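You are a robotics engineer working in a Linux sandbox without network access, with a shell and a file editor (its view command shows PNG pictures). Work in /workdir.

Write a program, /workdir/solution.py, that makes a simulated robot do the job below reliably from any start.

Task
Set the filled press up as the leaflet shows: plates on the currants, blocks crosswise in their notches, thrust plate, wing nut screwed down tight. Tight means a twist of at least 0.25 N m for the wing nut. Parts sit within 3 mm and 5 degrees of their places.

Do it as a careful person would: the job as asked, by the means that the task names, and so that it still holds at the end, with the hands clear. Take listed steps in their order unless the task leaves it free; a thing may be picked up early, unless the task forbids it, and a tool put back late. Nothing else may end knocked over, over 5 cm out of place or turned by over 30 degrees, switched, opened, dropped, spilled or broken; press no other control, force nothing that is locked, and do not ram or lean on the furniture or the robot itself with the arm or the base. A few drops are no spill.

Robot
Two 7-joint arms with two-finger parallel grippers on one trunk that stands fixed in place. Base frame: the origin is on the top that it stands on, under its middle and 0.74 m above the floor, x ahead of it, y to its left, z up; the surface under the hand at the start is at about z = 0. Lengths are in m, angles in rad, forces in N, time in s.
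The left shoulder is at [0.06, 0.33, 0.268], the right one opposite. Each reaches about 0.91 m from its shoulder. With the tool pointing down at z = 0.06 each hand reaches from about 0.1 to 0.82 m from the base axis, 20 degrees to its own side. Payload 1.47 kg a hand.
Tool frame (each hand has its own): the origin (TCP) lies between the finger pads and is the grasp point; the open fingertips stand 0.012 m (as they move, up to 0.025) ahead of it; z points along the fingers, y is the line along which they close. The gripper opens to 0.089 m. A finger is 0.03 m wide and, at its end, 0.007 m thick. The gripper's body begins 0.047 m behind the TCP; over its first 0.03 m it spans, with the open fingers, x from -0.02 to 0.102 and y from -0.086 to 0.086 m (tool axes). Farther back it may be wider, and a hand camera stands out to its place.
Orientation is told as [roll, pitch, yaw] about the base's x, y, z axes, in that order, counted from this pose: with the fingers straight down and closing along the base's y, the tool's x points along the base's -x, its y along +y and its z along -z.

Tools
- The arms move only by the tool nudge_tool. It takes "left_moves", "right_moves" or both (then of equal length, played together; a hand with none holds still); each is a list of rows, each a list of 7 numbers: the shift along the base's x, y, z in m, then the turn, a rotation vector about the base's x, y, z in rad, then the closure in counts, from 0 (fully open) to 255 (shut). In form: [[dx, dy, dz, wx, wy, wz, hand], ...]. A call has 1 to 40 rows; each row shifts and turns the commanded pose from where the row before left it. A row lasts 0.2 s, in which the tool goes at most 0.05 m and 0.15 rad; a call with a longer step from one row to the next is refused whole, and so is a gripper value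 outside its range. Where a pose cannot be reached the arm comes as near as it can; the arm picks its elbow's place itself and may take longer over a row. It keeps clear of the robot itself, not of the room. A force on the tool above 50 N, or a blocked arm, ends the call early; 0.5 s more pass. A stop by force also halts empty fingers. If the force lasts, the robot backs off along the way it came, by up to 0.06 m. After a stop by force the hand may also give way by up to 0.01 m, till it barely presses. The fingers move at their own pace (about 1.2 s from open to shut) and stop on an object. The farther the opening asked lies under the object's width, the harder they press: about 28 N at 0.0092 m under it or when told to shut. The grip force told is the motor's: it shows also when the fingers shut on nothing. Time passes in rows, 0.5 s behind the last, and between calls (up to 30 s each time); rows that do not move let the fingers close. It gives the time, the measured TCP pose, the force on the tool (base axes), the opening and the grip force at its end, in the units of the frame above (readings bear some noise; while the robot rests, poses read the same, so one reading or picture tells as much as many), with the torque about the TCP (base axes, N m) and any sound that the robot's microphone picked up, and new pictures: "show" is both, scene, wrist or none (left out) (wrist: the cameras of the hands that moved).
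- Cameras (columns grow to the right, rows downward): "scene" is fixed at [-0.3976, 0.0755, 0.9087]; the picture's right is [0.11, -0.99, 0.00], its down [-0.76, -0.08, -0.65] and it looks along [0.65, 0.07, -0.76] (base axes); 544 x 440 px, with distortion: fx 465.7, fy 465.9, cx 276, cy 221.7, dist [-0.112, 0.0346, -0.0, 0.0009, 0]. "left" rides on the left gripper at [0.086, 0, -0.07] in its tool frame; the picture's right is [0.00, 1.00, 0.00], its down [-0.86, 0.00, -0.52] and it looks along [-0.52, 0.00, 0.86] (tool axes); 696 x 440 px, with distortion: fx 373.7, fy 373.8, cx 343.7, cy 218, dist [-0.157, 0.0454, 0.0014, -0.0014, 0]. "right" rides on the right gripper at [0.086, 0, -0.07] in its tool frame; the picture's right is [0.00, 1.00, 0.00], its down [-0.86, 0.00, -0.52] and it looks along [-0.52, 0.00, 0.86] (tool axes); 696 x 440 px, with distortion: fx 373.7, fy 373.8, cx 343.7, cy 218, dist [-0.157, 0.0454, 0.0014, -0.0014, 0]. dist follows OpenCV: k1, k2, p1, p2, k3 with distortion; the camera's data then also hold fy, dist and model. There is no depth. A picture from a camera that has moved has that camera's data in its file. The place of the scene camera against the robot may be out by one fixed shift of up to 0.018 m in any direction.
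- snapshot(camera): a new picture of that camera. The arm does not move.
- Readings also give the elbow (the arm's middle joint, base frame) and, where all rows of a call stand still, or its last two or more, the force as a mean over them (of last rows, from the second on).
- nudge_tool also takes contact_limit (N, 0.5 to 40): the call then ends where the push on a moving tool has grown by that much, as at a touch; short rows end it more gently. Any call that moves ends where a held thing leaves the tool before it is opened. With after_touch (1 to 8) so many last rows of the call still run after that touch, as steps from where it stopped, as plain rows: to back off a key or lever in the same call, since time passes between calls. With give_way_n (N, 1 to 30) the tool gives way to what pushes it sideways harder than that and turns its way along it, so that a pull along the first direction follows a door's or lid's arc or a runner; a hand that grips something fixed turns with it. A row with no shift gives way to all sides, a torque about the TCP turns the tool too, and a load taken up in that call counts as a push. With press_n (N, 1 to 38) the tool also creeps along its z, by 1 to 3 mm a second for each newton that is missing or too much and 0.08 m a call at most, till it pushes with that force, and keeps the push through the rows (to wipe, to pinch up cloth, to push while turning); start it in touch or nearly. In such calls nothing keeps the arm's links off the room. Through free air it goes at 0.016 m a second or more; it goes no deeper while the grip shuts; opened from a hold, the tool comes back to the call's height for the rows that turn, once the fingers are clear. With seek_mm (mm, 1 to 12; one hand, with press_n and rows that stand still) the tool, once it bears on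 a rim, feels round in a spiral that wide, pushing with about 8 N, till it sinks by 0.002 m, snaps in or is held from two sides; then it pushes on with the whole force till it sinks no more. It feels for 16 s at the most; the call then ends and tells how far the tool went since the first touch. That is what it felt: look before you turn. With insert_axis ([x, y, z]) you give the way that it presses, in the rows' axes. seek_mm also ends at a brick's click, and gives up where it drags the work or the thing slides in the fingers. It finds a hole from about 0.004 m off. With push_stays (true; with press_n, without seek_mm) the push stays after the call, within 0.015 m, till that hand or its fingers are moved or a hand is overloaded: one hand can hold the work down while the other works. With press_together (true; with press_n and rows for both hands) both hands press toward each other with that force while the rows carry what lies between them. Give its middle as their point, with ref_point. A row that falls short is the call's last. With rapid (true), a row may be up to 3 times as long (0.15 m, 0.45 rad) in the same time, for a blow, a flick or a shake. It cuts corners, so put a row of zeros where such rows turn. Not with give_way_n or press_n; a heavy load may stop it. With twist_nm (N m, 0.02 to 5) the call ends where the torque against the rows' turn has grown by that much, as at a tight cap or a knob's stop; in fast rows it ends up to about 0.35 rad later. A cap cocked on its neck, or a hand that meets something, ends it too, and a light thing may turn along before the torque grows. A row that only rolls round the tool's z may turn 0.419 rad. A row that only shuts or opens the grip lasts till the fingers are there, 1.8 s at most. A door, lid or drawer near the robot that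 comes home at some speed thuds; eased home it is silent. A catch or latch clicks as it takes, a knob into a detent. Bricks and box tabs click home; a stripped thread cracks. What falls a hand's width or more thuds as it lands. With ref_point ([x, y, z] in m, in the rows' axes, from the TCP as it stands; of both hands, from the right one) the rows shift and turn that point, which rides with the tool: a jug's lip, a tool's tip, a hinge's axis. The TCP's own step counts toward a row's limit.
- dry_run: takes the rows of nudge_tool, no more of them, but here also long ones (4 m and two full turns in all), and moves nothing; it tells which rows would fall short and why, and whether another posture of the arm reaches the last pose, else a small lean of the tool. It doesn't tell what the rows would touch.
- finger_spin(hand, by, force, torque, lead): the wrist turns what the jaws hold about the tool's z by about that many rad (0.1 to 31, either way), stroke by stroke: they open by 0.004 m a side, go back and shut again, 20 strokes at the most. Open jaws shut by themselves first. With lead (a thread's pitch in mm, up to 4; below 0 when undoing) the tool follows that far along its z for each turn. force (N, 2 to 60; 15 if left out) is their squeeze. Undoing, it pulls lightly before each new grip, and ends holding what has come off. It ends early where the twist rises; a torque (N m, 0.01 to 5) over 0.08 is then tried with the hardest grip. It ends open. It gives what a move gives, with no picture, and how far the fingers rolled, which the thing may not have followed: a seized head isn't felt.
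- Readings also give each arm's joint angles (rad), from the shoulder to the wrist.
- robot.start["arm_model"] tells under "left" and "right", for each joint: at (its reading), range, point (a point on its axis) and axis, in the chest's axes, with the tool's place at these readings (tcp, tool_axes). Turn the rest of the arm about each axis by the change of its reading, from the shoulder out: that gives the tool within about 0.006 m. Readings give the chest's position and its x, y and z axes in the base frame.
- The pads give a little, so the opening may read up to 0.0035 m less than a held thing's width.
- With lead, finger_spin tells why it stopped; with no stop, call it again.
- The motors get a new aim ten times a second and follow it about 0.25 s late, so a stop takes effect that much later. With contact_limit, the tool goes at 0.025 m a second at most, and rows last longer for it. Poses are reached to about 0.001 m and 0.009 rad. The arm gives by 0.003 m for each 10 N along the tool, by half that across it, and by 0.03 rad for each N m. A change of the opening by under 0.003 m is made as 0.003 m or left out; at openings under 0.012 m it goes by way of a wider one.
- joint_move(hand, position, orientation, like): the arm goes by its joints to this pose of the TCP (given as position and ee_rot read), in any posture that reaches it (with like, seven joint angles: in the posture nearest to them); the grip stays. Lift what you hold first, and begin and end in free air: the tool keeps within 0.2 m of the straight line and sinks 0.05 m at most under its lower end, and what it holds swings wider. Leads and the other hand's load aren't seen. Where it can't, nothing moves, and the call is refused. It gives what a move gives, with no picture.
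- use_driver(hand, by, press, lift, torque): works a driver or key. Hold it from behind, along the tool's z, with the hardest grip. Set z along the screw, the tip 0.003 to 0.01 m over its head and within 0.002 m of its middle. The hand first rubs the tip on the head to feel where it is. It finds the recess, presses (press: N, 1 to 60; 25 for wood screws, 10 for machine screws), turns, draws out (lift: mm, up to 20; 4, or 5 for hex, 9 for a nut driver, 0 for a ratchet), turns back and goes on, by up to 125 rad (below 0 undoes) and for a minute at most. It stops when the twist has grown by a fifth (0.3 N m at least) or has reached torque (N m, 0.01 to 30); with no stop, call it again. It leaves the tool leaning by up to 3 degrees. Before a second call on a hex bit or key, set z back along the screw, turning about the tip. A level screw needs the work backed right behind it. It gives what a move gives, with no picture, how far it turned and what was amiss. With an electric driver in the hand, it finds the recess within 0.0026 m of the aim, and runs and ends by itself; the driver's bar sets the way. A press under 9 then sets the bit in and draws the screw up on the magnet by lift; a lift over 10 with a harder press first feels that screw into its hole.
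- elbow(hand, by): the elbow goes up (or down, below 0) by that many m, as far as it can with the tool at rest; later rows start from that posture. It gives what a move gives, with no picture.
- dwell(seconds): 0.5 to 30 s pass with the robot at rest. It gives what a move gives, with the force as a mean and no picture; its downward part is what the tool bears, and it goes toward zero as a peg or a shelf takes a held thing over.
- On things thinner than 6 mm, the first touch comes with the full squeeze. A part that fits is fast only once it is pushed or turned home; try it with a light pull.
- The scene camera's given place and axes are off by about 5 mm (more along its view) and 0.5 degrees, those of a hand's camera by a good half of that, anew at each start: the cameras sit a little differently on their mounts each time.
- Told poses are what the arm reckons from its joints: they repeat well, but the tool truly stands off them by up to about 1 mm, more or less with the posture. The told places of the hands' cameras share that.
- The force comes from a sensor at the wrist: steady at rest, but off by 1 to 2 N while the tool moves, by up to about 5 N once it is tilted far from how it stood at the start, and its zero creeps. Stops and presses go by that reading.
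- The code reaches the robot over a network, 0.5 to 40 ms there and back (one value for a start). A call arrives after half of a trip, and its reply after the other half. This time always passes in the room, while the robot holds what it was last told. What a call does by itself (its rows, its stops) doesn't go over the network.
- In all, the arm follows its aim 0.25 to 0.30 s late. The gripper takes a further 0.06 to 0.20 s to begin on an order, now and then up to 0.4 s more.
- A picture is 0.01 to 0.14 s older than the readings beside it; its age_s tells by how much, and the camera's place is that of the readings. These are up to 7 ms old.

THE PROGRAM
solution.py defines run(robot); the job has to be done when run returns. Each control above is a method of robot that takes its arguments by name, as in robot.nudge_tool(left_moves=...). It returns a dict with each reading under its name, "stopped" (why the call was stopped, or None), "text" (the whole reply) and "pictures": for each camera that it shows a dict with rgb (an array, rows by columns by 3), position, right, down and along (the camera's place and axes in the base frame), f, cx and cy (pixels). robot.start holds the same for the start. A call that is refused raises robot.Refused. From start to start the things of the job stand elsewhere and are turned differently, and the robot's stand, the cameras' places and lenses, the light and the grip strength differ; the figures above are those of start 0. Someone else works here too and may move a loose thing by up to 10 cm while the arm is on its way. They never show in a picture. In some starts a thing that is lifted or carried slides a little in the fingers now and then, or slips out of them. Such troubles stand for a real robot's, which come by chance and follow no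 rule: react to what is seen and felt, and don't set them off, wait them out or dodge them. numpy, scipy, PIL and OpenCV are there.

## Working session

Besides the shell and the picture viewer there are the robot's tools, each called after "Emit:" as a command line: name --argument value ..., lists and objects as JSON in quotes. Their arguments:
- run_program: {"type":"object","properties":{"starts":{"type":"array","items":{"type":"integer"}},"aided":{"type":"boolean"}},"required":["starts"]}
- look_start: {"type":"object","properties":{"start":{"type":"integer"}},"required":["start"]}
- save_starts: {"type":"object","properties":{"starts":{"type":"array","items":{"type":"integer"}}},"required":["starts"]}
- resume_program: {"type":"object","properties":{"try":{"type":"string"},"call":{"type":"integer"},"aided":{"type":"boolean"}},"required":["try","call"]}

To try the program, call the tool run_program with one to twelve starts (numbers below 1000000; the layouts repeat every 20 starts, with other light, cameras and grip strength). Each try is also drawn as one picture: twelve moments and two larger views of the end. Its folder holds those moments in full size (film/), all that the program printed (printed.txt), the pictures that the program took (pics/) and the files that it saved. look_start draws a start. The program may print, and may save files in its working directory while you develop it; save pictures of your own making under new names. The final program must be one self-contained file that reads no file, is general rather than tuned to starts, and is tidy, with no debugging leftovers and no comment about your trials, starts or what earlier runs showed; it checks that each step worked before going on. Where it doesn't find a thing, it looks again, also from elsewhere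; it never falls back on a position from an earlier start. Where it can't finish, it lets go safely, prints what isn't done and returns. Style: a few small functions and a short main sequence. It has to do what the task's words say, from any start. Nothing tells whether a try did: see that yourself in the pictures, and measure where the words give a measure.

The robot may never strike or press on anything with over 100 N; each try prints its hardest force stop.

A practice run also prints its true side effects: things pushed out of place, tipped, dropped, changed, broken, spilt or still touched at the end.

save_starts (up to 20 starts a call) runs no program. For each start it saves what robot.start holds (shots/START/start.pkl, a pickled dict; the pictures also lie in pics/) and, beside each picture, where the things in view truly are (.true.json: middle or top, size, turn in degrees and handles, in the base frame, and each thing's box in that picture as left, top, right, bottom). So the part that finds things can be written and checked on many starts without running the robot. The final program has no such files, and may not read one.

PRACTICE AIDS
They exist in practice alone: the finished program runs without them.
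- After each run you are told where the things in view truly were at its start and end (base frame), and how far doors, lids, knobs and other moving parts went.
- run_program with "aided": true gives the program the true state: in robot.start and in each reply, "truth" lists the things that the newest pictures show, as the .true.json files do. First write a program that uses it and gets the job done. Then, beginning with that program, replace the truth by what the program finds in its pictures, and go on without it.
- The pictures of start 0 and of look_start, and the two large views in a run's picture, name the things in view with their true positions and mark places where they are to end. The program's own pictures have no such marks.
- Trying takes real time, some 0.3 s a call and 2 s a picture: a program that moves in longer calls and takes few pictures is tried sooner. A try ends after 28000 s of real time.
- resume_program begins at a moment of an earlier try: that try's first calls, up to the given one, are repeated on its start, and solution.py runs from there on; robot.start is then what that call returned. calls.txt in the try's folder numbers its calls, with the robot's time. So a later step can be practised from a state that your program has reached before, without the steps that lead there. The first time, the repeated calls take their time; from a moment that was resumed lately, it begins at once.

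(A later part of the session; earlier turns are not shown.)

```bash
cd /workdir; ls; ls src dev; wc -l src/*.py dev/*.py; cat src/a_geometry.py src/b_things.py
```

```text
dev
pics
runs
shots
solution.py
src
start0
dev:
base.py
build.py
debug.py
dims.py
fake.py
geo.py
kin0.py
load.py
mont.py
resume.py
src_v1
world0.pkl
world1.pkl
world10.pkl
world11.pkl
world12.pkl
world13.pkl
world14.pkl
world15.pkl
world16.pkl
world17.pkl
world18.pkl
world19.pkl
world2.pkl
world3.pkl
world4.pkl
world5.pkl
world6.pkl
world7.pkl
world8.pkl
world9.pkl

src:
a_geometry.py
b_things.py
c_vision.py
d_arm.py
e_motion.py
f_bench.py
g_task.py
  122 src/a_geometry.py
  162 src/b_things.py
  197 src/c_vision.py
   93 src/d_arm.py
  167 src/e_motion.py
  183 src/f_bench.py
  153 src/g_task.py
   54 dev/base.py
    9 dev/build.py
   22 dev/debug.py
   53 dev/dims.py
   31 dev/fake.py
   44 dev/geo.py
   20 dev/kin0.py
   36 dev/load.py
   15 dev/mont.py
    5 dev/resume.py
 1366 total
"""Sets up a filled basket press: two plates, three crosswise layers of blocks, thrust plate, wing nut.

Poses are 4 x 4 matrices in the base frame. A part's frame lies in the middle of its underside (a plate's
under its batten), x along its length. The press's frame has x along the split between the plates.
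"""
import collections
import contextlib
import functools
import itertools

import cv2
import numpy as np
from scipy.spatial import ConvexHull
from scipy.spatial.transform import Rotation


class Trouble(Exception):
    """A step did not work."""


# ---------------------------------------------------------------- geometry

def pose(x=0.0, y=0.0, z=0.0, yaw=0.0, pitch=0.0, roll=0.0):
    matrix = np.eye(4)
    matrix[:3, :3] = Rotation.from_euler('xyz', [roll, pitch, yaw]).as_matrix()
    matrix[:3, 3] = x, y, z
    return matrix


def numbers(matrix):
    """The inverse of pose(): x, y, z, yaw, pitch, roll."""
    return np.r_[matrix[:3, 3], Rotation.from_matrix(matrix[:3, :3]).as_euler('xyz')[::-1]]


def carry(matrix, points):
    return np.asarray(points) @ matrix[:3, :3].T + matrix[:3, 3]


def step_between(a, b):
    """The shift and the rotation vector, in base axes, that lead from pose a to pose b."""
    return np.r_[b[:3, 3] - a[:3, 3], Rotation.from_matrix(b[:3, :3] @ a[:3, :3].T).as_rotvec()]


def shifted(matrix, shift):
    return pose(*shift) @ matrix


def unit(vector):
    return vector / norm(vector)


def all_round(count, turns=1):
    return np.arange(count) * 2 * np.pi / count / turns


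inv, norm = np.linalg.inv, np.linalg.norm
HALF_TURN, FLIP = pose(yaw=np.pi), pose(roll=np.pi)
DOWN = np.diag([-1.0, 1.0, -1.0, 1.0])      # the tool with its fingers straight down, at yaw 0


def rectangle(x0, x1, y0, y1, z):
    return np.array([[x0, y0, z], [x1, y0, z], [x1, y1, z], [x0, y1, z]])


def arc(radius, z, start=0.0, end=2 * np.pi, count=33):
    angles = np.linspace(start, end, count)
    return np.c_[radius * np.cos(angles), radius * np.sin(angles), np.full(count, z)]


def solid(*corners):
    """A convex body, as the rows (nx, ny, nz, d) of its faces."""
    return np.unique(ConvexHull(np.vstack(corners)).equations.round(6), axis=0)


def box(x0, x1, y0, y1, z0, z1):
    return solid(rectangle(x0, x1, y0, y1, z0), rectangle(x0, x1, y0, y1, z1))


def cylinder(radius, z0, z1):
    return solid(arc(radius, z0, count=21), arc(radius, z1, count=21))


def placed(matrix, solids):
    back = inv(matrix)
    return [faces @ back for faces in solids]


def distance(points, solids):
    """How far each point lies outside the solids, at least."""
    return np.min([(points @ faces[:, :3].T + faces[:, 3]).max(-1) for faces in solids], axis=0)


def hidden(eye, points, solids):
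    """Which points lie behind one of the solids, seen from the eye."""
    result = np.zeros(len(points), bool)
    for faces in solids:
        height, rate = faces[:, :3] @ eye + faces[:, 3], (points - eye) @ faces[:, :3].T
        crossing = -height / np.where(abs(rate) < 1e-9, 1e-9, rate)
        enter, leave = np.where(rate <= -1e-9, crossing, 0).max(1), np.where(rate <= -1e-9, 1, crossing).min(1)
        result |= (enter < leave) & (enter < 0.995)
    return result


def edges(path, spacing=0.002, closed=False):
    """Points along an edge of a face that looks up, each with one just ahead and one just above it.

    The brighter side is on the path's left.
    """
    path = np.vstack([path, path[:1]]) if closed else np.asarray(path, float)
    triples = []
    for a, b in zip(path[:-1], path[1:]):
        count = max(1, int(norm(b - a) / spacing))
        points = a + np.outer((np.arange(count) + 0.5) / count, b - a)
        triples.append(np.stack([points, points + unit(b - a) * 1e-4, points + [0, 0, 1e-4]], axis=1))
    return np.vstack(triples)


def beside(outline, *gaps):
    """Points that run round a closed anticlockwise outline at these gaps, inside it for gaps below zero."""
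    triples = edges(outline, closed=True)
    outward = np.cross(triples[:, 1] - triples[:, 0], [0, 0, 1e4])
    return np.vstack([triples[:, 0] + gap * outward for gap in gaps])


# ---------------------------------------------------------------- the things

CURRANTS, RIM, SPINDLE_TOP = 0.124, 0.1345, 0.233       # heights above the table
NOTCH = 0.032       # from a bar's middle to each notch, and from the spindle to each bar
LAP = 0.010         # how far two crossed bars sink into each other

Grip = collections.namedtuple('Grip', 'hold width')     # the tool's pose in a part's frame, and the width there


def grips_on(face, width, depth):
    """Straight and pitched grips from above a face, with the fingertips this deep below it."""
    return [Grip(face @ pose(0, 0, 0.025 * np.cos(pitch) + 0.015 * abs(np.sin(pitch)) - depth, yaw, pitch) @ DOWN, width)
            for yaw in (0, np.pi) for pitch in (0, 0.45, -0.45, 0.9, -0.9)]


class Kind:
    """What is known about one sort of part: its looks, its shape, how it can lie and how it can be taken.

    holds are the grips that fit into the press; slack is how far x, y, z and the tilt may be off there.
    """

    def __init__(self, name, colour, height, turns, lines, solids, lies, holds, grips, slack):
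        self.name, self.colour, self.height, self.solids, self.slack = name, colour, height, solids, slack
        self.edges, self.round = np.vstack(lines), turns > 2
        self.turns = [pose(yaw=yaw) for yaw in all_round(turns)]
        self.holds = [Grip(turn @ hold @ HALF_TURN @ DOWN, grips[0].width) for turn in self.turns for hold in holds]
        self.grips = [Grip(turn @ hold, width) for turn in self.turns for hold, width in grips]
        self.points = self.edges[::len(self.edges) // 40, 0]
        self.rests = [self.rest(pose(pitch=pitch, roll=roll)) for pitch, roll in np.radians([(0, 0)] + lies)]

    def rest(self, attitude):
        """The part's pose when it lies on the table in this attitude, and its colour pattern from above."""
        points = carry(attitude, self.edges[:, 0])
        lift = [0, 0, -points[:, 2].min()]
        outline = points[ConvexHull(points[:, :2]).vertices] + lift
        outline[:, 2] = outline[:, 2].mean()
        return shifted(attitude, lift), [(self.colour, beside(outline, -0.003), 1),
                                         (self.colour, beside(outline, 0.012, 0.02), -1)]


def bar_top(top, chamfer=0.0015):
    """The edges of a bar's upper side: round its faces, along its notches and under their chamfers."""
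    inner, outer = 0.0212 - chamfer, 0.0428 + chamfer
    lines = [edges(rectangle(x0, x1, -0.01, 0.01, top), closed=True)
             for x0, x1 in ((-0.055, -outer), (-inner, inner), (outer, 0.055))]
    for side, x in itertools.product((1, -1), (NOTCH, -NOTCH)):
        lines.append(edges([[side * (x + end), -side * 0.01, top - 0.005] for end in (-0.008, 0.008)]))
        if chamfer:
            lines.append(edges([[side * (x + 0.0108), side * y, top - chamfer] for y in (0.01, -0.01)]))
    return np.vstack(lines)


def bar_solids(top, bottom):
    pieces = [(-0.0548, -0.044), (-0.02, 0.02), (0.044, 0.0548)]
    return ([box(-0.0548, 0.0548, -0.0098, 0.0098, bottom, top - 0.0053)]
            + [box(x0, x1, -0.0098, 0.0098, 0.0003, top - 0.0003) for x0, x1 in pieces])


def flanks(profile, half):
    """The edges of the upright sides, at y = +-half, of a part whose right half has this (x, z) profile in mm."""
    path = np.c_[np.array(profile) / 1000, [half] * len(profile)]
    side = carry(pose(roll=np.pi / 2), np.vstack([edges(path), edges(path[::-1] * [-1, 1, 1])]))
    return np.vstack([side, carry(HALF_TURN, side)])


def half_disc(z, less=0.0):
    return arc(0.069 - less, z, 0.015, np.pi - 0.015, 15) - [0, NOTCH, 0]


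CUT_OUT = [[-0.069, -0.031], [-0.0097, -0.031], [-0.0097, -0.0226], [0.0097, -0.0226], [0.0097, -0.031]]
DISC = np.vstack([np.c_[CUT_OUT, [0] * 5], half_disc(0)[:-1]])
PLATE = Kind(
    'pressing plate', 'wood', 0.032, 1,
    [bar_top(0.032), edges(DISC + [0, 0, 0.012], closed=True), carry(FLIP, edges(DISC[::-1] * [1, -1, 1], closed=True))],
    bar_solids(0.032, 0.01) + [solid(half_disc(0.0003, 0.001), half_disc(0.0117, 0.001))],
    lies=[(0, 180), (0, 136), (0, 90), (0, 216)], holds=[pose(-0.039, 0, 0.043), pose(0.039, 0, 0.043, np.pi)],
    grips=sum((grips_on(pose(x, 0, 0.032), 0.02, 0.016) for x in (0, -0.039, 0.039)), [])
    + grips_on(pose(0, 0.003) @ FLIP, 0.068, 0.012) + grips_on(pose(0, 0.037, 0.006, roll=-np.pi / 2), 0.012, 0.02)
    + grips_on(pose(0.035, -0.031, 0.006, roll=np.pi / 2), 0.012, 0.016),
    slack=(0.0018, 0.0014, 0.008, 0.045))

PROFILE = [(0, 0), (21.2, 0), (21.2, 5), (42.8, 5), (42.8, 0), (55, 0), (55, 24), (44.3, 24), (42.8, 22.5), (42.8, 19),
           (21.2, 19), (21.2, 22.5), (19.7, 24), (0, 24)]
BLOCK = Kind(
    'press block', 'wood', 0.024, 2,
    [bar_top(0.024), carry(FLIP, bar_top(0, 0)), flanks(PROFILE, 0.01)], bar_solids(0.024, 0.0053),
    lies=[(0, 90), (0, 180), (90, 0)], holds=[pose(-0.038, 0, 0.0375)],
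    grips=sum((grips_on(pose(x, 0, 0.012, roll=roll) @ pose(z=0.022 - width / 2), width, 0.016)
               for roll, width in zip(all_round(4), (0.02, 0.024) * 2) for x in (0, -0.042)), []),
    slack=(0.0028, 0.0028, 0.0022, 0.045))

THRUST = Kind(
    'thrust plate', 'dark', 0.018, 12,
    [edges(arc(0.044, 0.005)), edges(arc(0.009, 0.018)), carry(FLIP, edges(arc(0.044, 0)))],
    [cylinder(0.043, 0.0003, 0.0047), cylinder(0.0175, 0.0003, 0.0177)],
    lies=[], holds=[pose(z=0.0315)], grips=grips_on(pose(z=0.018), 0.036, 0.012)[:5], slack=(0.0028, 0.0028, 0.003, 0.06))

NUT_HALF = np.vstack([edges(arc(0.016, 0.025, 0.5, 2.64, 11)), edges(rectangle(0.029, 0.042, -0.004, 0.004, 0.037))])
NUT = Kind(
    'wing nut', 'red', 0.037, 2,
    [NUT_HALF, carry(HALF_TURN, NUT_HALF), edges(arc(0.0082, 0.027)[::-1]), carry(FLIP, edges(arc(0.016, 0))),
     carry(FLIP, edges(arc(0.0082, 0)[::-1])), flanks([(16, 9.5), (41, 16), (43.5, 35), (41, 37), (29, 37), (16, 27)], 0.004),
     flanks([(16, 1), (16, 9)], 0)],
    [cylinder(0.015, 0.0003, 0.024), box(-0.041, 0.041, -0.0035, 0.0035, 0.016, 0.026),
     box(0.028, 0.041, -0.0035, 0.0035, 0.016, 0.0367), box(-0.041, -0.028, -0.0035, 0.0035, 0.016, 0.0367)],
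    lies=[(16, 90), (-16, 90), (0, 140), (0, 180)], holds=[pose(z=0.031)],
    grips=grips_on(pose(z=0.027), 0.032, 0.02) + grips_on(pose(0.036, 0, 0.037), 0.008, 0.017) + grips_on(FLIP, 0.032, 0.014)
    + grips_on(pose(0, -0.016, 0.0135, roll=np.pi / 2), 0.027, 0.022),
    slack=(0.0028, 0.0028, 0.016, 0.08))
KINDS = PLATE, BLOCK, THRUST, NUT


class Part:
    """One part. It is not sure if it has fallen, or if it was not clearly seen."""

    def __init__(self, kind, place, sure=True):
        self.kind, self.place, self.sure = kind, place, sure

    def points(self):
        return carry(self.place, self.kind.points)

    def solids(self):
        return placed(self.place, self.kind.solids)

    def overlaps(self, other):
        points = self.points()
        return distance(0.55 * points + 0.45 * points.mean(0), other.solids()).min() < -0.001

    def sits_in(self, slot):
        off = inv(slot) @ self.place
        askew = abs(off[1, 0]) if self.kind.colour == 'wood' else 0
        facing = off[0, 0] > 0 or self.kind is not PLATE
        return facing and (abs(np.r_[off[:3, 3], max(np.arccos(min(off[2, 2], 1)), askew)]) < self.kind.slack).all()


STAVES = np.vstack([carry(pose(yaw=turn * np.pi / 10), edges(rectangle(0.0712, 0.079, -0.0094, 0.0094, RIM), 0.003, True))
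                    for turn in range(20)])
SPINDLE = solid(*(arc(radius, z, count=21) for radius, z in ((0.009, 0), (0.009, SPINDLE_TOP - 0.004), (0.005, SPINDLE_TOP))))
PRESS = [SPINDLE, cylinder(0.086, 0, CURRANTS), cylinder(0.1, 0, 0.062), box(-0.118, 0.118, -0.013, 0.013, 0, 0.03),
         box(-0.013, 0.013, -0.118, 0.118, 0, 0.03)] + placed(pose(0.1, 0.1), [cylinder(0.04, 0, 0.046)])
PRESS_PATTERN = [('red', np.vstack([arc(radius, RIM - 0.01) for radius in (0.03, 0.045, 0.06)]), 0.7),
                 ('red', arc(0.075, RIM, count=60), -0.5), ('wood', arc(0.075, RIM, count=60), 0.5),
                 ('wood', arc(0.125, RIM, count=60), -0.2)]
SPOUT = np.linspace([0.073, 0.073, 0.04], [0.086, 0.086, 0.04], 9)
FEET = np.vstack([arc(radius, 0.004, turn - 0.07, turn + 0.07, 5) for radius in (0.1, 0.11) for turn in np.arange(4) * np.pi / 2])
SPOUT_PATTERN = [('red', SPOUT, 0.5), ('red', FEET, 0.4), ('paper', arc(0.033, 0.024) + [0.1, 0.1, 0], 0.3)]

LEAFLET = solid(rectangle(-0.225, 0.225, -0.11, 0.112, 0), rectangle(-0.225, 0.225, -0.11, -0.08, 0.27))
LEAFLET_PATTERN = [('paper', np.linspace([x0, 0.097 - 0.727 * z, z], [x1, 0.097 - 0.727 * z, z], 30), weight)
                   for x0, x1, z, weight in (
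                       (-0.2, 0.2, 0.115, 0.4), (-0.2, -0.03, 0.235, 0.15), (-0.2, 0.2, -0.02, -0.15),
                       (-0.075, -0.06, 0.055, 0.15), (0.05, 0.065, 0.055, 0.15), (0.11, 0.14, 0.055, 0.15),
                       (-0.17, -0.11, 0.055, -0.3), (-0.035, 0.015, 0.055, -0.3), (0.145, 0.185, 0.165, -0.15),
                       (-0.24, -0.225, 0.115, -0.05), (0.225, 0.24, 0.115, -0.05))]
WALL = box(-2, 2, -0.1, -0.02, -1, 0.545)       # stands a little behind the table's edge
WALL_PATTERN = [('wood', np.linspace([-0.4, y, 0], [0.4, y, 0], 100), weight)
                for y, weight in ((-0.15, 0.25), (-0.08, 0.25), (-0.03, 0.25), (-0.006, 0.25), (0.006, -0.5), (0.03, -0.5))]
TABLE = box(-2, 2, -2, 2, -1, 0)
MAST = [cylinder(0.055, 0, 0.08), box(-0.1, 0.09, -0.04, 0.04, 0.06, 0.115),
        solid(arc(0.035, 0.09) + [-0.01, 0, 0], arc(0.045, 0.9) + [-0.2, 0, 0])]
```

```bash
cd /workdir; cat src/c_vision.py; cat src/d_*.py
```

```text
# ---------------------------------------------------------------- seeing

ROUND_BALL = np.vstack([arc(np.cos(rise), np.sin(rise), count=11) for rise in np.linspace(-1.3, 1.3, 6)])


def colour_channels(rgb, free):
    """How much each pixel looks like each material, and pictures in which each material's top is bright.

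    Colours are taken relative to the picture's greys, which are mostly the table.
    """
    smooth = cv2.GaussianBlur(rgb.astype(np.float32), (0, 0), 0.8) + 4
    r, g, b = cv2.split(smooth)
    total = r + g + b
    grey = smooth[(abs(r - b + 0.02 * total) < 0.06 * total) & (abs(r - g) < 0.05 * total) & (total > 170) & free]
    r, g, b = cv2.split(smooth / np.float32(np.percentile(grey, 40, axis=0) if len(grey) > 2000 else 125))
    total = r + g + b
    return {'wood': np.clip(((r - b) / total - 0.07) / 0.05, 0, 1) * (g - b > 0.25 * (r - b)),
            'red': np.clip(((r - g) / total - 0.14) / 0.06, 0, 1),
            'dark': np.clip(np.log(3 / total) / 0.5, 0, 1) * (r - b < 0.06 * total),
            'paper': np.clip(np.log(total / 3), -0.1, 0.3) / 0.3,
            'wood edge': 0.3 * r + 0.7 * g - 0.7 * b, 'red edge': r - 0.8 * g, 'dark edge': -g}


def camera_of(picture):
    camera = pose(*picture['position'])
    camera[:3, :3] = Rotation.from_matrix(np.c_[picture['right'], picture['down'], picture['along']]).as_matrix()
    return camera


class View:
    """One picture, with its camera's pose and with what the robot hides in it (solids and balls)."""

    def __init__(self, picture, camera, blind=(), balls=()):
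        self.picture, self.camera, self.blind, self.channels = picture, camera, list(blind), {}
        self.free = np.zeros(picture['rgb'].shape[:2], np.uint8)
        self.free[5:-5, 5:-5] = 1
        for *middle, radius in balls:
            pixels = self.project(middle + (radius + 0.01) * ROUND_BALL)
            if (pixels > -1e3).all(1).any():
                cv2.fillConvexPoly(self.free, cv2.convexHull(pixels[pixels[:, 0] > -1e3].astype(np.int32)), 0)

    def channel(self, name):
        if not self.channels:
            self.channels = colour_channels(self.picture['rgb'], self.free > 0)
        return self.channels[name]

    def project(self, points, camera=None):
        """Pixels of points in the base frame; far outside the picture for what it cannot show."""
        local = carry(inv(self.camera if camera is None else camera), points)
        depth = np.maximum(local[..., 2], 1e-3)
        x, y = np.clip(local[..., 0] / depth, -3, 3), np.clip(local[..., 1] / depth, -3, 3)
        picture, r2 = self.picture, x * x + y * y
        k1, k2, p1, p2 = picture['dist'][:4]
        gain = 1 + k1 * r2 + k2 * r2 * r2
        u = x * gain + 2 * p1 * x * y + p2 * (r2 + 2 * x * x)
        v = y * gain + 2 * p2 * x * y + p1 * (r2 + 2 * y * y)
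        pixels = np.stack([picture['f'] * u + picture['cx'], picture['fy'] * v + picture['cy']], axis=-1)
        return np.where((local[..., 2:] > 0.02) & (r2[..., None] < 2.2), pixels, -1e3)

    def shows(self, points, solids=()):
        column, row = np.clip(self.project(points), 0, np.array(self.free.shape[::-1]) - 1).astype(int).T
        inside = self.free[row, column] > 0
        inside[inside] = ~hidden(self.camera[:3, 3], points[inside], self.blind + list(solids))
        return inside


def lookup(image, pixels):
    return cv2.remap(image, pixels.astype(np.float32), None, cv2.INTER_CUBIC,
                     borderMode=cv2.BORDER_REPLICATE)


def nearest_edges(image, pairs, reach):
    """For projected edge points: the outward normal, the way along it to the best edge, and its strength."""
    ahead = pairs[:, 1] - pairs[:, 0]
    normal = np.c_[-ahead[:, 1], ahead[:, 0]] / (norm(ahead, axis=1, keepdims=True) + 1e-12)
    ways = np.arange(-reach - 1, reach + 1.01, 0.5)
    profile = lookup(image, pairs[:, :1] + ways[:, None] * normal[:, None])
    fall, ways = profile[:, :-2] - profile[:, 2:], ways[1:-1]
    fall = np.maximum(fall, -0.5 * fall)        # a shadow may swap an edge's bright and dark sides
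    before, peak, after = fall[:, :-2], fall[:, 1:-1], fall[:, 2:]
    peak = np.where((peak >= before) & (peak > after), np.maximum(peak, 0), 0)
    best = np.arange(len(peak)), (np.sqrt(peak) * (1.3 - (ways[1:-1] / reach) ** 2)).argmax(1)
    bend = np.maximum(2 * peak[best] - before[best] - after[best], 1e-6)
    way = ways[1:-1][best[1]] + np.clip(0.25 * (after[best] - before[best]) / bend, -0.25, 0.25)
    return normal, way, peak[best]


def align(projected, images, spread, reaches):
    """The parameters at which projected(parameters) lies on the images' edges, and the share that does.

    spread tells how far from zero each parameter is likely to be; reaches are the search widths in pixels.
    """
    values, spread = np.zeros(len(spread)), np.asarray(spread, float)
    for reach in reaches:
        pairs = projected(values)
        found = [nearest_edges(image, part, reach) for image, part in zip(images, pairs)]
        normal, way, strength = (np.concatenate(column) for column in zip(*found))
        here = np.vstack(pairs)[:, 0]
        slopes = np.transpose([((np.vstack(projected(values + nudge))[:, 0] - here) * normal).sum(1) / 1e-5
                               for nudge in 1e-5 * np.eye(len(values))]) * spread
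        change = np.zeros(len(values))
        for softness in np.array([0.6, 0.4, 0.25, 0.25]) * reach:
            weight = np.clip(strength / 0.03, 0, 1) ** 2 / (1 + ((way - slopes @ change) / softness) ** 2) ** 2
            change = np.linalg.solve((slopes.T * weight) @ slopes + np.eye(len(values)),
                                     (slopes.T * weight) @ way - values / spread)
        values = values + change * spread
    return values, np.mean((abs(way - slopes @ change) < 0.9) & (strength > 0.012))


def top_view(views, channel, points, solids):
    """The channel's mean over the views at a grid of points; a middling value where none shows them."""
    total, count = np.full(points.shape[:2], 0.004), np.full(points.shape[:2], 0.01)
    for view in views:
        shown = view.shows(points.reshape(-1, 3), solids).reshape(count.shape)
        total, count = total + shown * lookup(view.channel(channel), view.project(points)), count + shown
    return (total / count).astype(np.float32)


def search(views, pattern, middle, span, cell, yaws, solids=(), most=1):
    """The places within span of the middle that best match a pattern of (channel, level points, weight).

    Gives up to `most` pairs of score and pose, the best first.
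    """
    steps = np.arange(-round(span / cell), round(span / cell) + 1) * cell
    x, y = np.meshgrid(middle[0] + steps, middle[1] + steps)
    reach = int(max(norm(points[:, :2], axis=1).max() for _, points, _ in pattern) / cell) + 2
    scores = np.zeros((len(yaws),) + x.shape, np.float32)
    for layer in {(channel, points[0, 2]) for channel, points, _ in pattern}:
        image = top_view(views, layer[0], np.dstack([x, y, np.full(x.shape, layer[1])]), solids)
        for score, yaw in zip(scores, yaws):
            kernel = np.zeros((2 * reach + 1, 2 * reach + 1), np.float32)
            for channel, points, weight in pattern:
                if (channel, points[0, 2]) == layer:
                    cells = np.rint(carry(pose(yaw=yaw), points) / cell).astype(int) + reach
                    np.add.at(kernel, (cells[:, 1], cells[:, 0]), weight / len(points))
            score += cv2.filter2D(image - 0.4, -1, kernel, borderType=cv2.BORDER_CONSTANT) + 0.4 * kernel.sum()
    best, found = scores.max(0), []
    for _ in range(most):
        at = np.unravel_index(best.argmax(), best.shape)
        found.append((best[at], pose(x[at], y[at], 0, yaws[scores[:, at[0], at[1]].argmax()])))
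        best[np.hypot(x - x[at], y - y[at]) < 0.028] = -1
    return found


def seen_edges(view, kind, place, solids):
    """The edges of those faces of a part that look at the camera; none if most of them are hidden."""
    rays = carry(inv(place), view.camera[:3, 3]) - kind.edges[:, 0]
    facing = kind.edges[((kind.edges[:, 2] - kind.edges[:, 0]) * rays).sum(1) > 0.5e-4 * norm(rays, axis=1)]
    shown = facing[view.shows(carry(place, facing[:, 0]), list(solids) + placed(place, kind.solids))]
    return shown[:, :2] if len(shown) > max(25, 0.25 * len(facing)) else []


def refine(views, kind, start, spread, solids, reaches):
    shown = [(view, pairs) for view in views for pairs in [seen_edges(view, kind, start, solids)] if len(pairs)]
    if not shown:
        return start, 0.0
    values, share = align(lambda values: [view.project(carry(start @ pose(*values), pairs)) for view, pairs in shown],
                          [view.channel(kind.colour + ' edge') for view, _ in shown], spread, reaches)
    return start @ pose(*values), share


# How uncertain a part's pose is (x, y, z, yaw, pitch, roll), and hops that get a fit off a neighbouring edge.
SHIFTS = [pose(sign * x) for x in (0.002, 0.005, 0.009) for sign in (1, -1)]
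SLIDES = SHIFTS + [pose(z=z) for z in (-0.005, -0.002, 0.002)] + [pose(pitch=a) for a in (-0.1, -0.04, 0.04, 0.1)]
SWAYS = [hop for sign in (1, -1) for hop in (pose(y=sign * 0.004), pose(yaw=sign * 0.12))]
ON_TABLE = (0.01, 0.01, 1e-6, 0.2), SHIFTS + SWAYS
IN_HAND = (0.003, 0.001, 0.002, 0.01, 0.03, 0.003), SLIDES
ANYHOW = (0.004, 0.004, 0.004, 0.06, 0.06, 0.06), SLIDES + SWAYS + [pose(roll=a) for a in (-0.25, 0.25)]


def fit(views, kind, start, freedom, solids=()):
    """The pose near start at which a part's edges lie on those in the views, and the share of them that do."""
    spread, hops = freedom
    place, share = refine(views, kind, start, spread, solids, (7, 4, 2.5, 2))
    while 0.1 < share < 0.8:
        better = max((refine(views, kind, place @ hop, spread, solids, (5, 3, 2)) for hop in hops), key=lambda f: f[1])
        if better[1] < share + 0.04:
            break
        place, share = better
    return place, share


def spot(views, kind, rest, middle, span, solids, most=10):
    """Where parts of one kind seem to lie in one way, as (match of the colour, share of the edges, part)."""
    attitude, pattern = rest
    upright = attitude[2, 2] > 0.99
    found = []
    for match, guess in search(views, pattern, middle, span, span / 130, [0] if kind.round else all_round(60), solids, most):
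        if match > 0.5 or (match > 0.3 and not upright):
            centre = pose(*pattern[0][1].mean(0)[:2])
            starts = [guess] + [guess @ centre @ HALF_TURN @ inv(centre)] * (kind is PLATE or not upright)
            place, share = max((fit(views, kind, start @ attitude, ON_TABLE if upright else ANYHOW, solids) for start in starts),
                               key=lambda fitted: fitted[1])
            found.append((match, share, Part(kind, place)))
    return found


# ---------------------------------------------------------------- the arms

# Balls that cover an arm that stands straight up: joints before the ball, place from the shoulder, radius.
ARM_BALLS = np.array([
    [0, 0, 0, -0.24, 0.065], [0, 0, 0, -0.18, 0.06], [0, 0, 0, -0.12, 0.06], [1, 0, 0, -0.06, 0.06],
    [1, 0, 0, 0, 0.07], [2, 0, 0.075, 0, 0.065], [2, 0, 0.07, 0.06, 0.06], [2, 0, 0.02, 0.12, 0.06],
    [2, 0, 0, 0.18, 0.055], [3, 0.02, 0, 0.24, 0.055], [3, 0.053, 0, 0.293, 0.06], [4, 0.053, -0.07, 0.293, 0.065],
    [4, 0.01, -0.07, 0.34, 0.06], [4, -0.015, -0.03, 0.39, 0.055], [4, -0.025, 0, 0.44, 0.05],
    [5, -0.025, 0, 0.49, 0.05], [5, -0.025, -0.02, 0.54, 0.05], [5, -0.025, -0.05, 0.59, 0.045],
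    [5, -0.025, -0.06, 0.635, 0.048], [6, -0.025, 0, 0.635, 0.05], [6, -0.1, 0, 0.63, 0.055],
    [6, -0.1, 0, 0.68, 0.05], [7, -0.1, 0, 0.73, 0.048]])


def hand_balls(opening):
    """Balls that cover the gripper and its camera, in the tool frame."""
    half, tip = opening / 2, 0.026 - 1.8 * opening ** 2
    side = [[x, half + 0.004, z, 0.008] for x in (-0.008, 0.008) for z in (tip - 0.007, tip - 0.02)]
    side += [[0, half + 0.012, -0.018, 0.016], [0, 0.035 + 0.6 * half, -0.05, 0.024], [0, 0.02, -0.1, 0.04]]
    middle = [[0, 0, -0.066, 0.028], [-0.04, 0, -0.095, 0.026], [0.05, 0, -0.09, 0.026], [0.088, 0, -0.08, 0.03]]
    return np.vstack([side, np.array(side) * [1, -1, 1, 1], middle])


def finger_solids(opening):
    """What the fingers hide from the hand's camera, in the tool frame."""
    half, tip = opening / 2, 0.027 - 1.8 * opening ** 2
    finger = [box(-0.0165, 0.0165, half, half + 0.014, tip - 0.055, tip),
              solid(rectangle(-0.019, 0.019, half + 0.006, half + 0.022, tip - 0.036),
                    rectangle(-0.019, 0.019, 0.01, 0.048 + 0.8 * half, -0.05))]
    return finger + placed(HALF_TURN, finger)


class Linkage:
    """The kinematics of one arm. Its methods take many postures at once."""

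    def __init__(self, start, hand):
        model, chest = start['arm_model'][hand], np.array(start['chest position'])
        self.range = np.array(model['range']) + [0.12, -0.12]
        self.range[3] = 0.03, self.range[3, 1] + 0.07
        self.points, self.axes = model['point'] + chest, model['axis'] / norm(model['axis'], axis=1, keepdims=True)
        tool = np.eye(4)
        tool[:3, :3] = Rotation.from_matrix(np.transpose(model['tool_axes'])).as_matrix()
        tool[:3, 3] = model['tcp'] + chest
        upright = self.links(-np.array([model['at']]))[0]
        self.points = np.array([carry(link, point) for link, point in zip(upright, self.points)])
        self.axes = np.array([link[:3, :3] @ axis for link, axis in zip(upright, self.axes)])
        self.tool, self.shoulder, self.sense = upright[7] @ tool, self.points[1], np.sign(self.axes[0, 2])

    def links(self, postures):
        turns = np.tile(np.eye(4), (len(postures), 8, 1, 1))
        spins = Rotation.from_rotvec((postures[..., None] * self.axes).reshape(-1, 3)).as_matrix().reshape(-1, 7, 3, 3)
        turns[:, 1:, :3, :3] = spins
        turns[:, 1:, :3, 3] = self.points - np.einsum('njab,jb->nja', spins, self.points)
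        for joint in range(2, 8):
            turns[:, joint] = turns[:, joint - 1] @ turns[:, joint]
        return turns

    def tools(self, postures):
        return self.links(postures)[:, 7] @ self.tool

    def balls(self, postures, on_tool):
        """The middles and the radii of the balls of the arm and of those that ride on its tool."""
        links = self.links(postures)
        middles = np.c_[ARM_BALLS[:, 1:4] * [1, self.sense, 1] + self.shoulder, np.ones(len(ARM_BALLS))]
        arm = np.einsum('nbij,bj->nbi', links[:, ARM_BALLS[:, 0].astype(int), :3], middles)
        tool = np.einsum('nij,bj->nbi', (links[:, 7] @ self.tool)[:, :3], np.c_[on_tool[:, :3], np.ones(len(on_tool))])
        return np.concatenate([arm, tool], axis=1), np.r_[ARM_BALLS[:, 4], on_tool[:, 3]]

    def solve(self, goals, postures):
        """Postures for the tool poses, from those given and with the same third joint, and which get there."""
        goals, postures = np.asarray(goals), np.array(postures, float)
        for _ in range(40):
            links = self.links(postures)
            tools = links[:, 7] @ self.tool
            turn = Rotation.from_matrix(goals[:, :3, :3] @ tools[:, :3, :3].swapaxes(1, 2)).as_rotvec()
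            error = np.c_[goals[:, :3, 3] - tools[:, :3, 3], 0.3 * turn]
            axes = np.einsum('njab,jb->nja', links[:, :7, :3, :3], self.axes) * (np.arange(7) != 2)[:, None]
            points = np.einsum('njab,jb->nja', links[:, :7, :3, :3], self.points) + links[:, :7, :3, 3]
            slopes = np.concatenate([np.cross(axes, tools[:, None, :3, 3] - points), 0.3 * axes], axis=2)
            step = (slopes @ np.linalg.solve(slopes.swapaxes(1, 2) @ slopes + 2e-4 * np.eye(6), error[..., None]))[..., 0]
            postures = np.clip(postures + step / np.maximum(1, abs(step).max(1, keepdims=True) / 0.4), *self.range.T)
            if abs(step).max() < 1e-4:
                break
        return postures, norm(error, axis=1) < 5e-4

    def guesses(self, goal):
        """Elbow-up postures to start solve() from: the arm in an upright plane, and leaning to either side."""
        sense, (dx, dy) = self.sense, goal[:2, 3] - self.shoulder[:2]
        bearing = np.arctan2(dy, dx)
        roll = (numbers(goal @ DOWN)[3] - bearing) % (2 * np.pi) - np.pi
        return np.array([[sense * (bearing - 0.7 * lean), 0.3, sense * lean, 1.9, 0, 1, -sense * roll]
                         for lean in (0, 0.6, -0.6)])
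```

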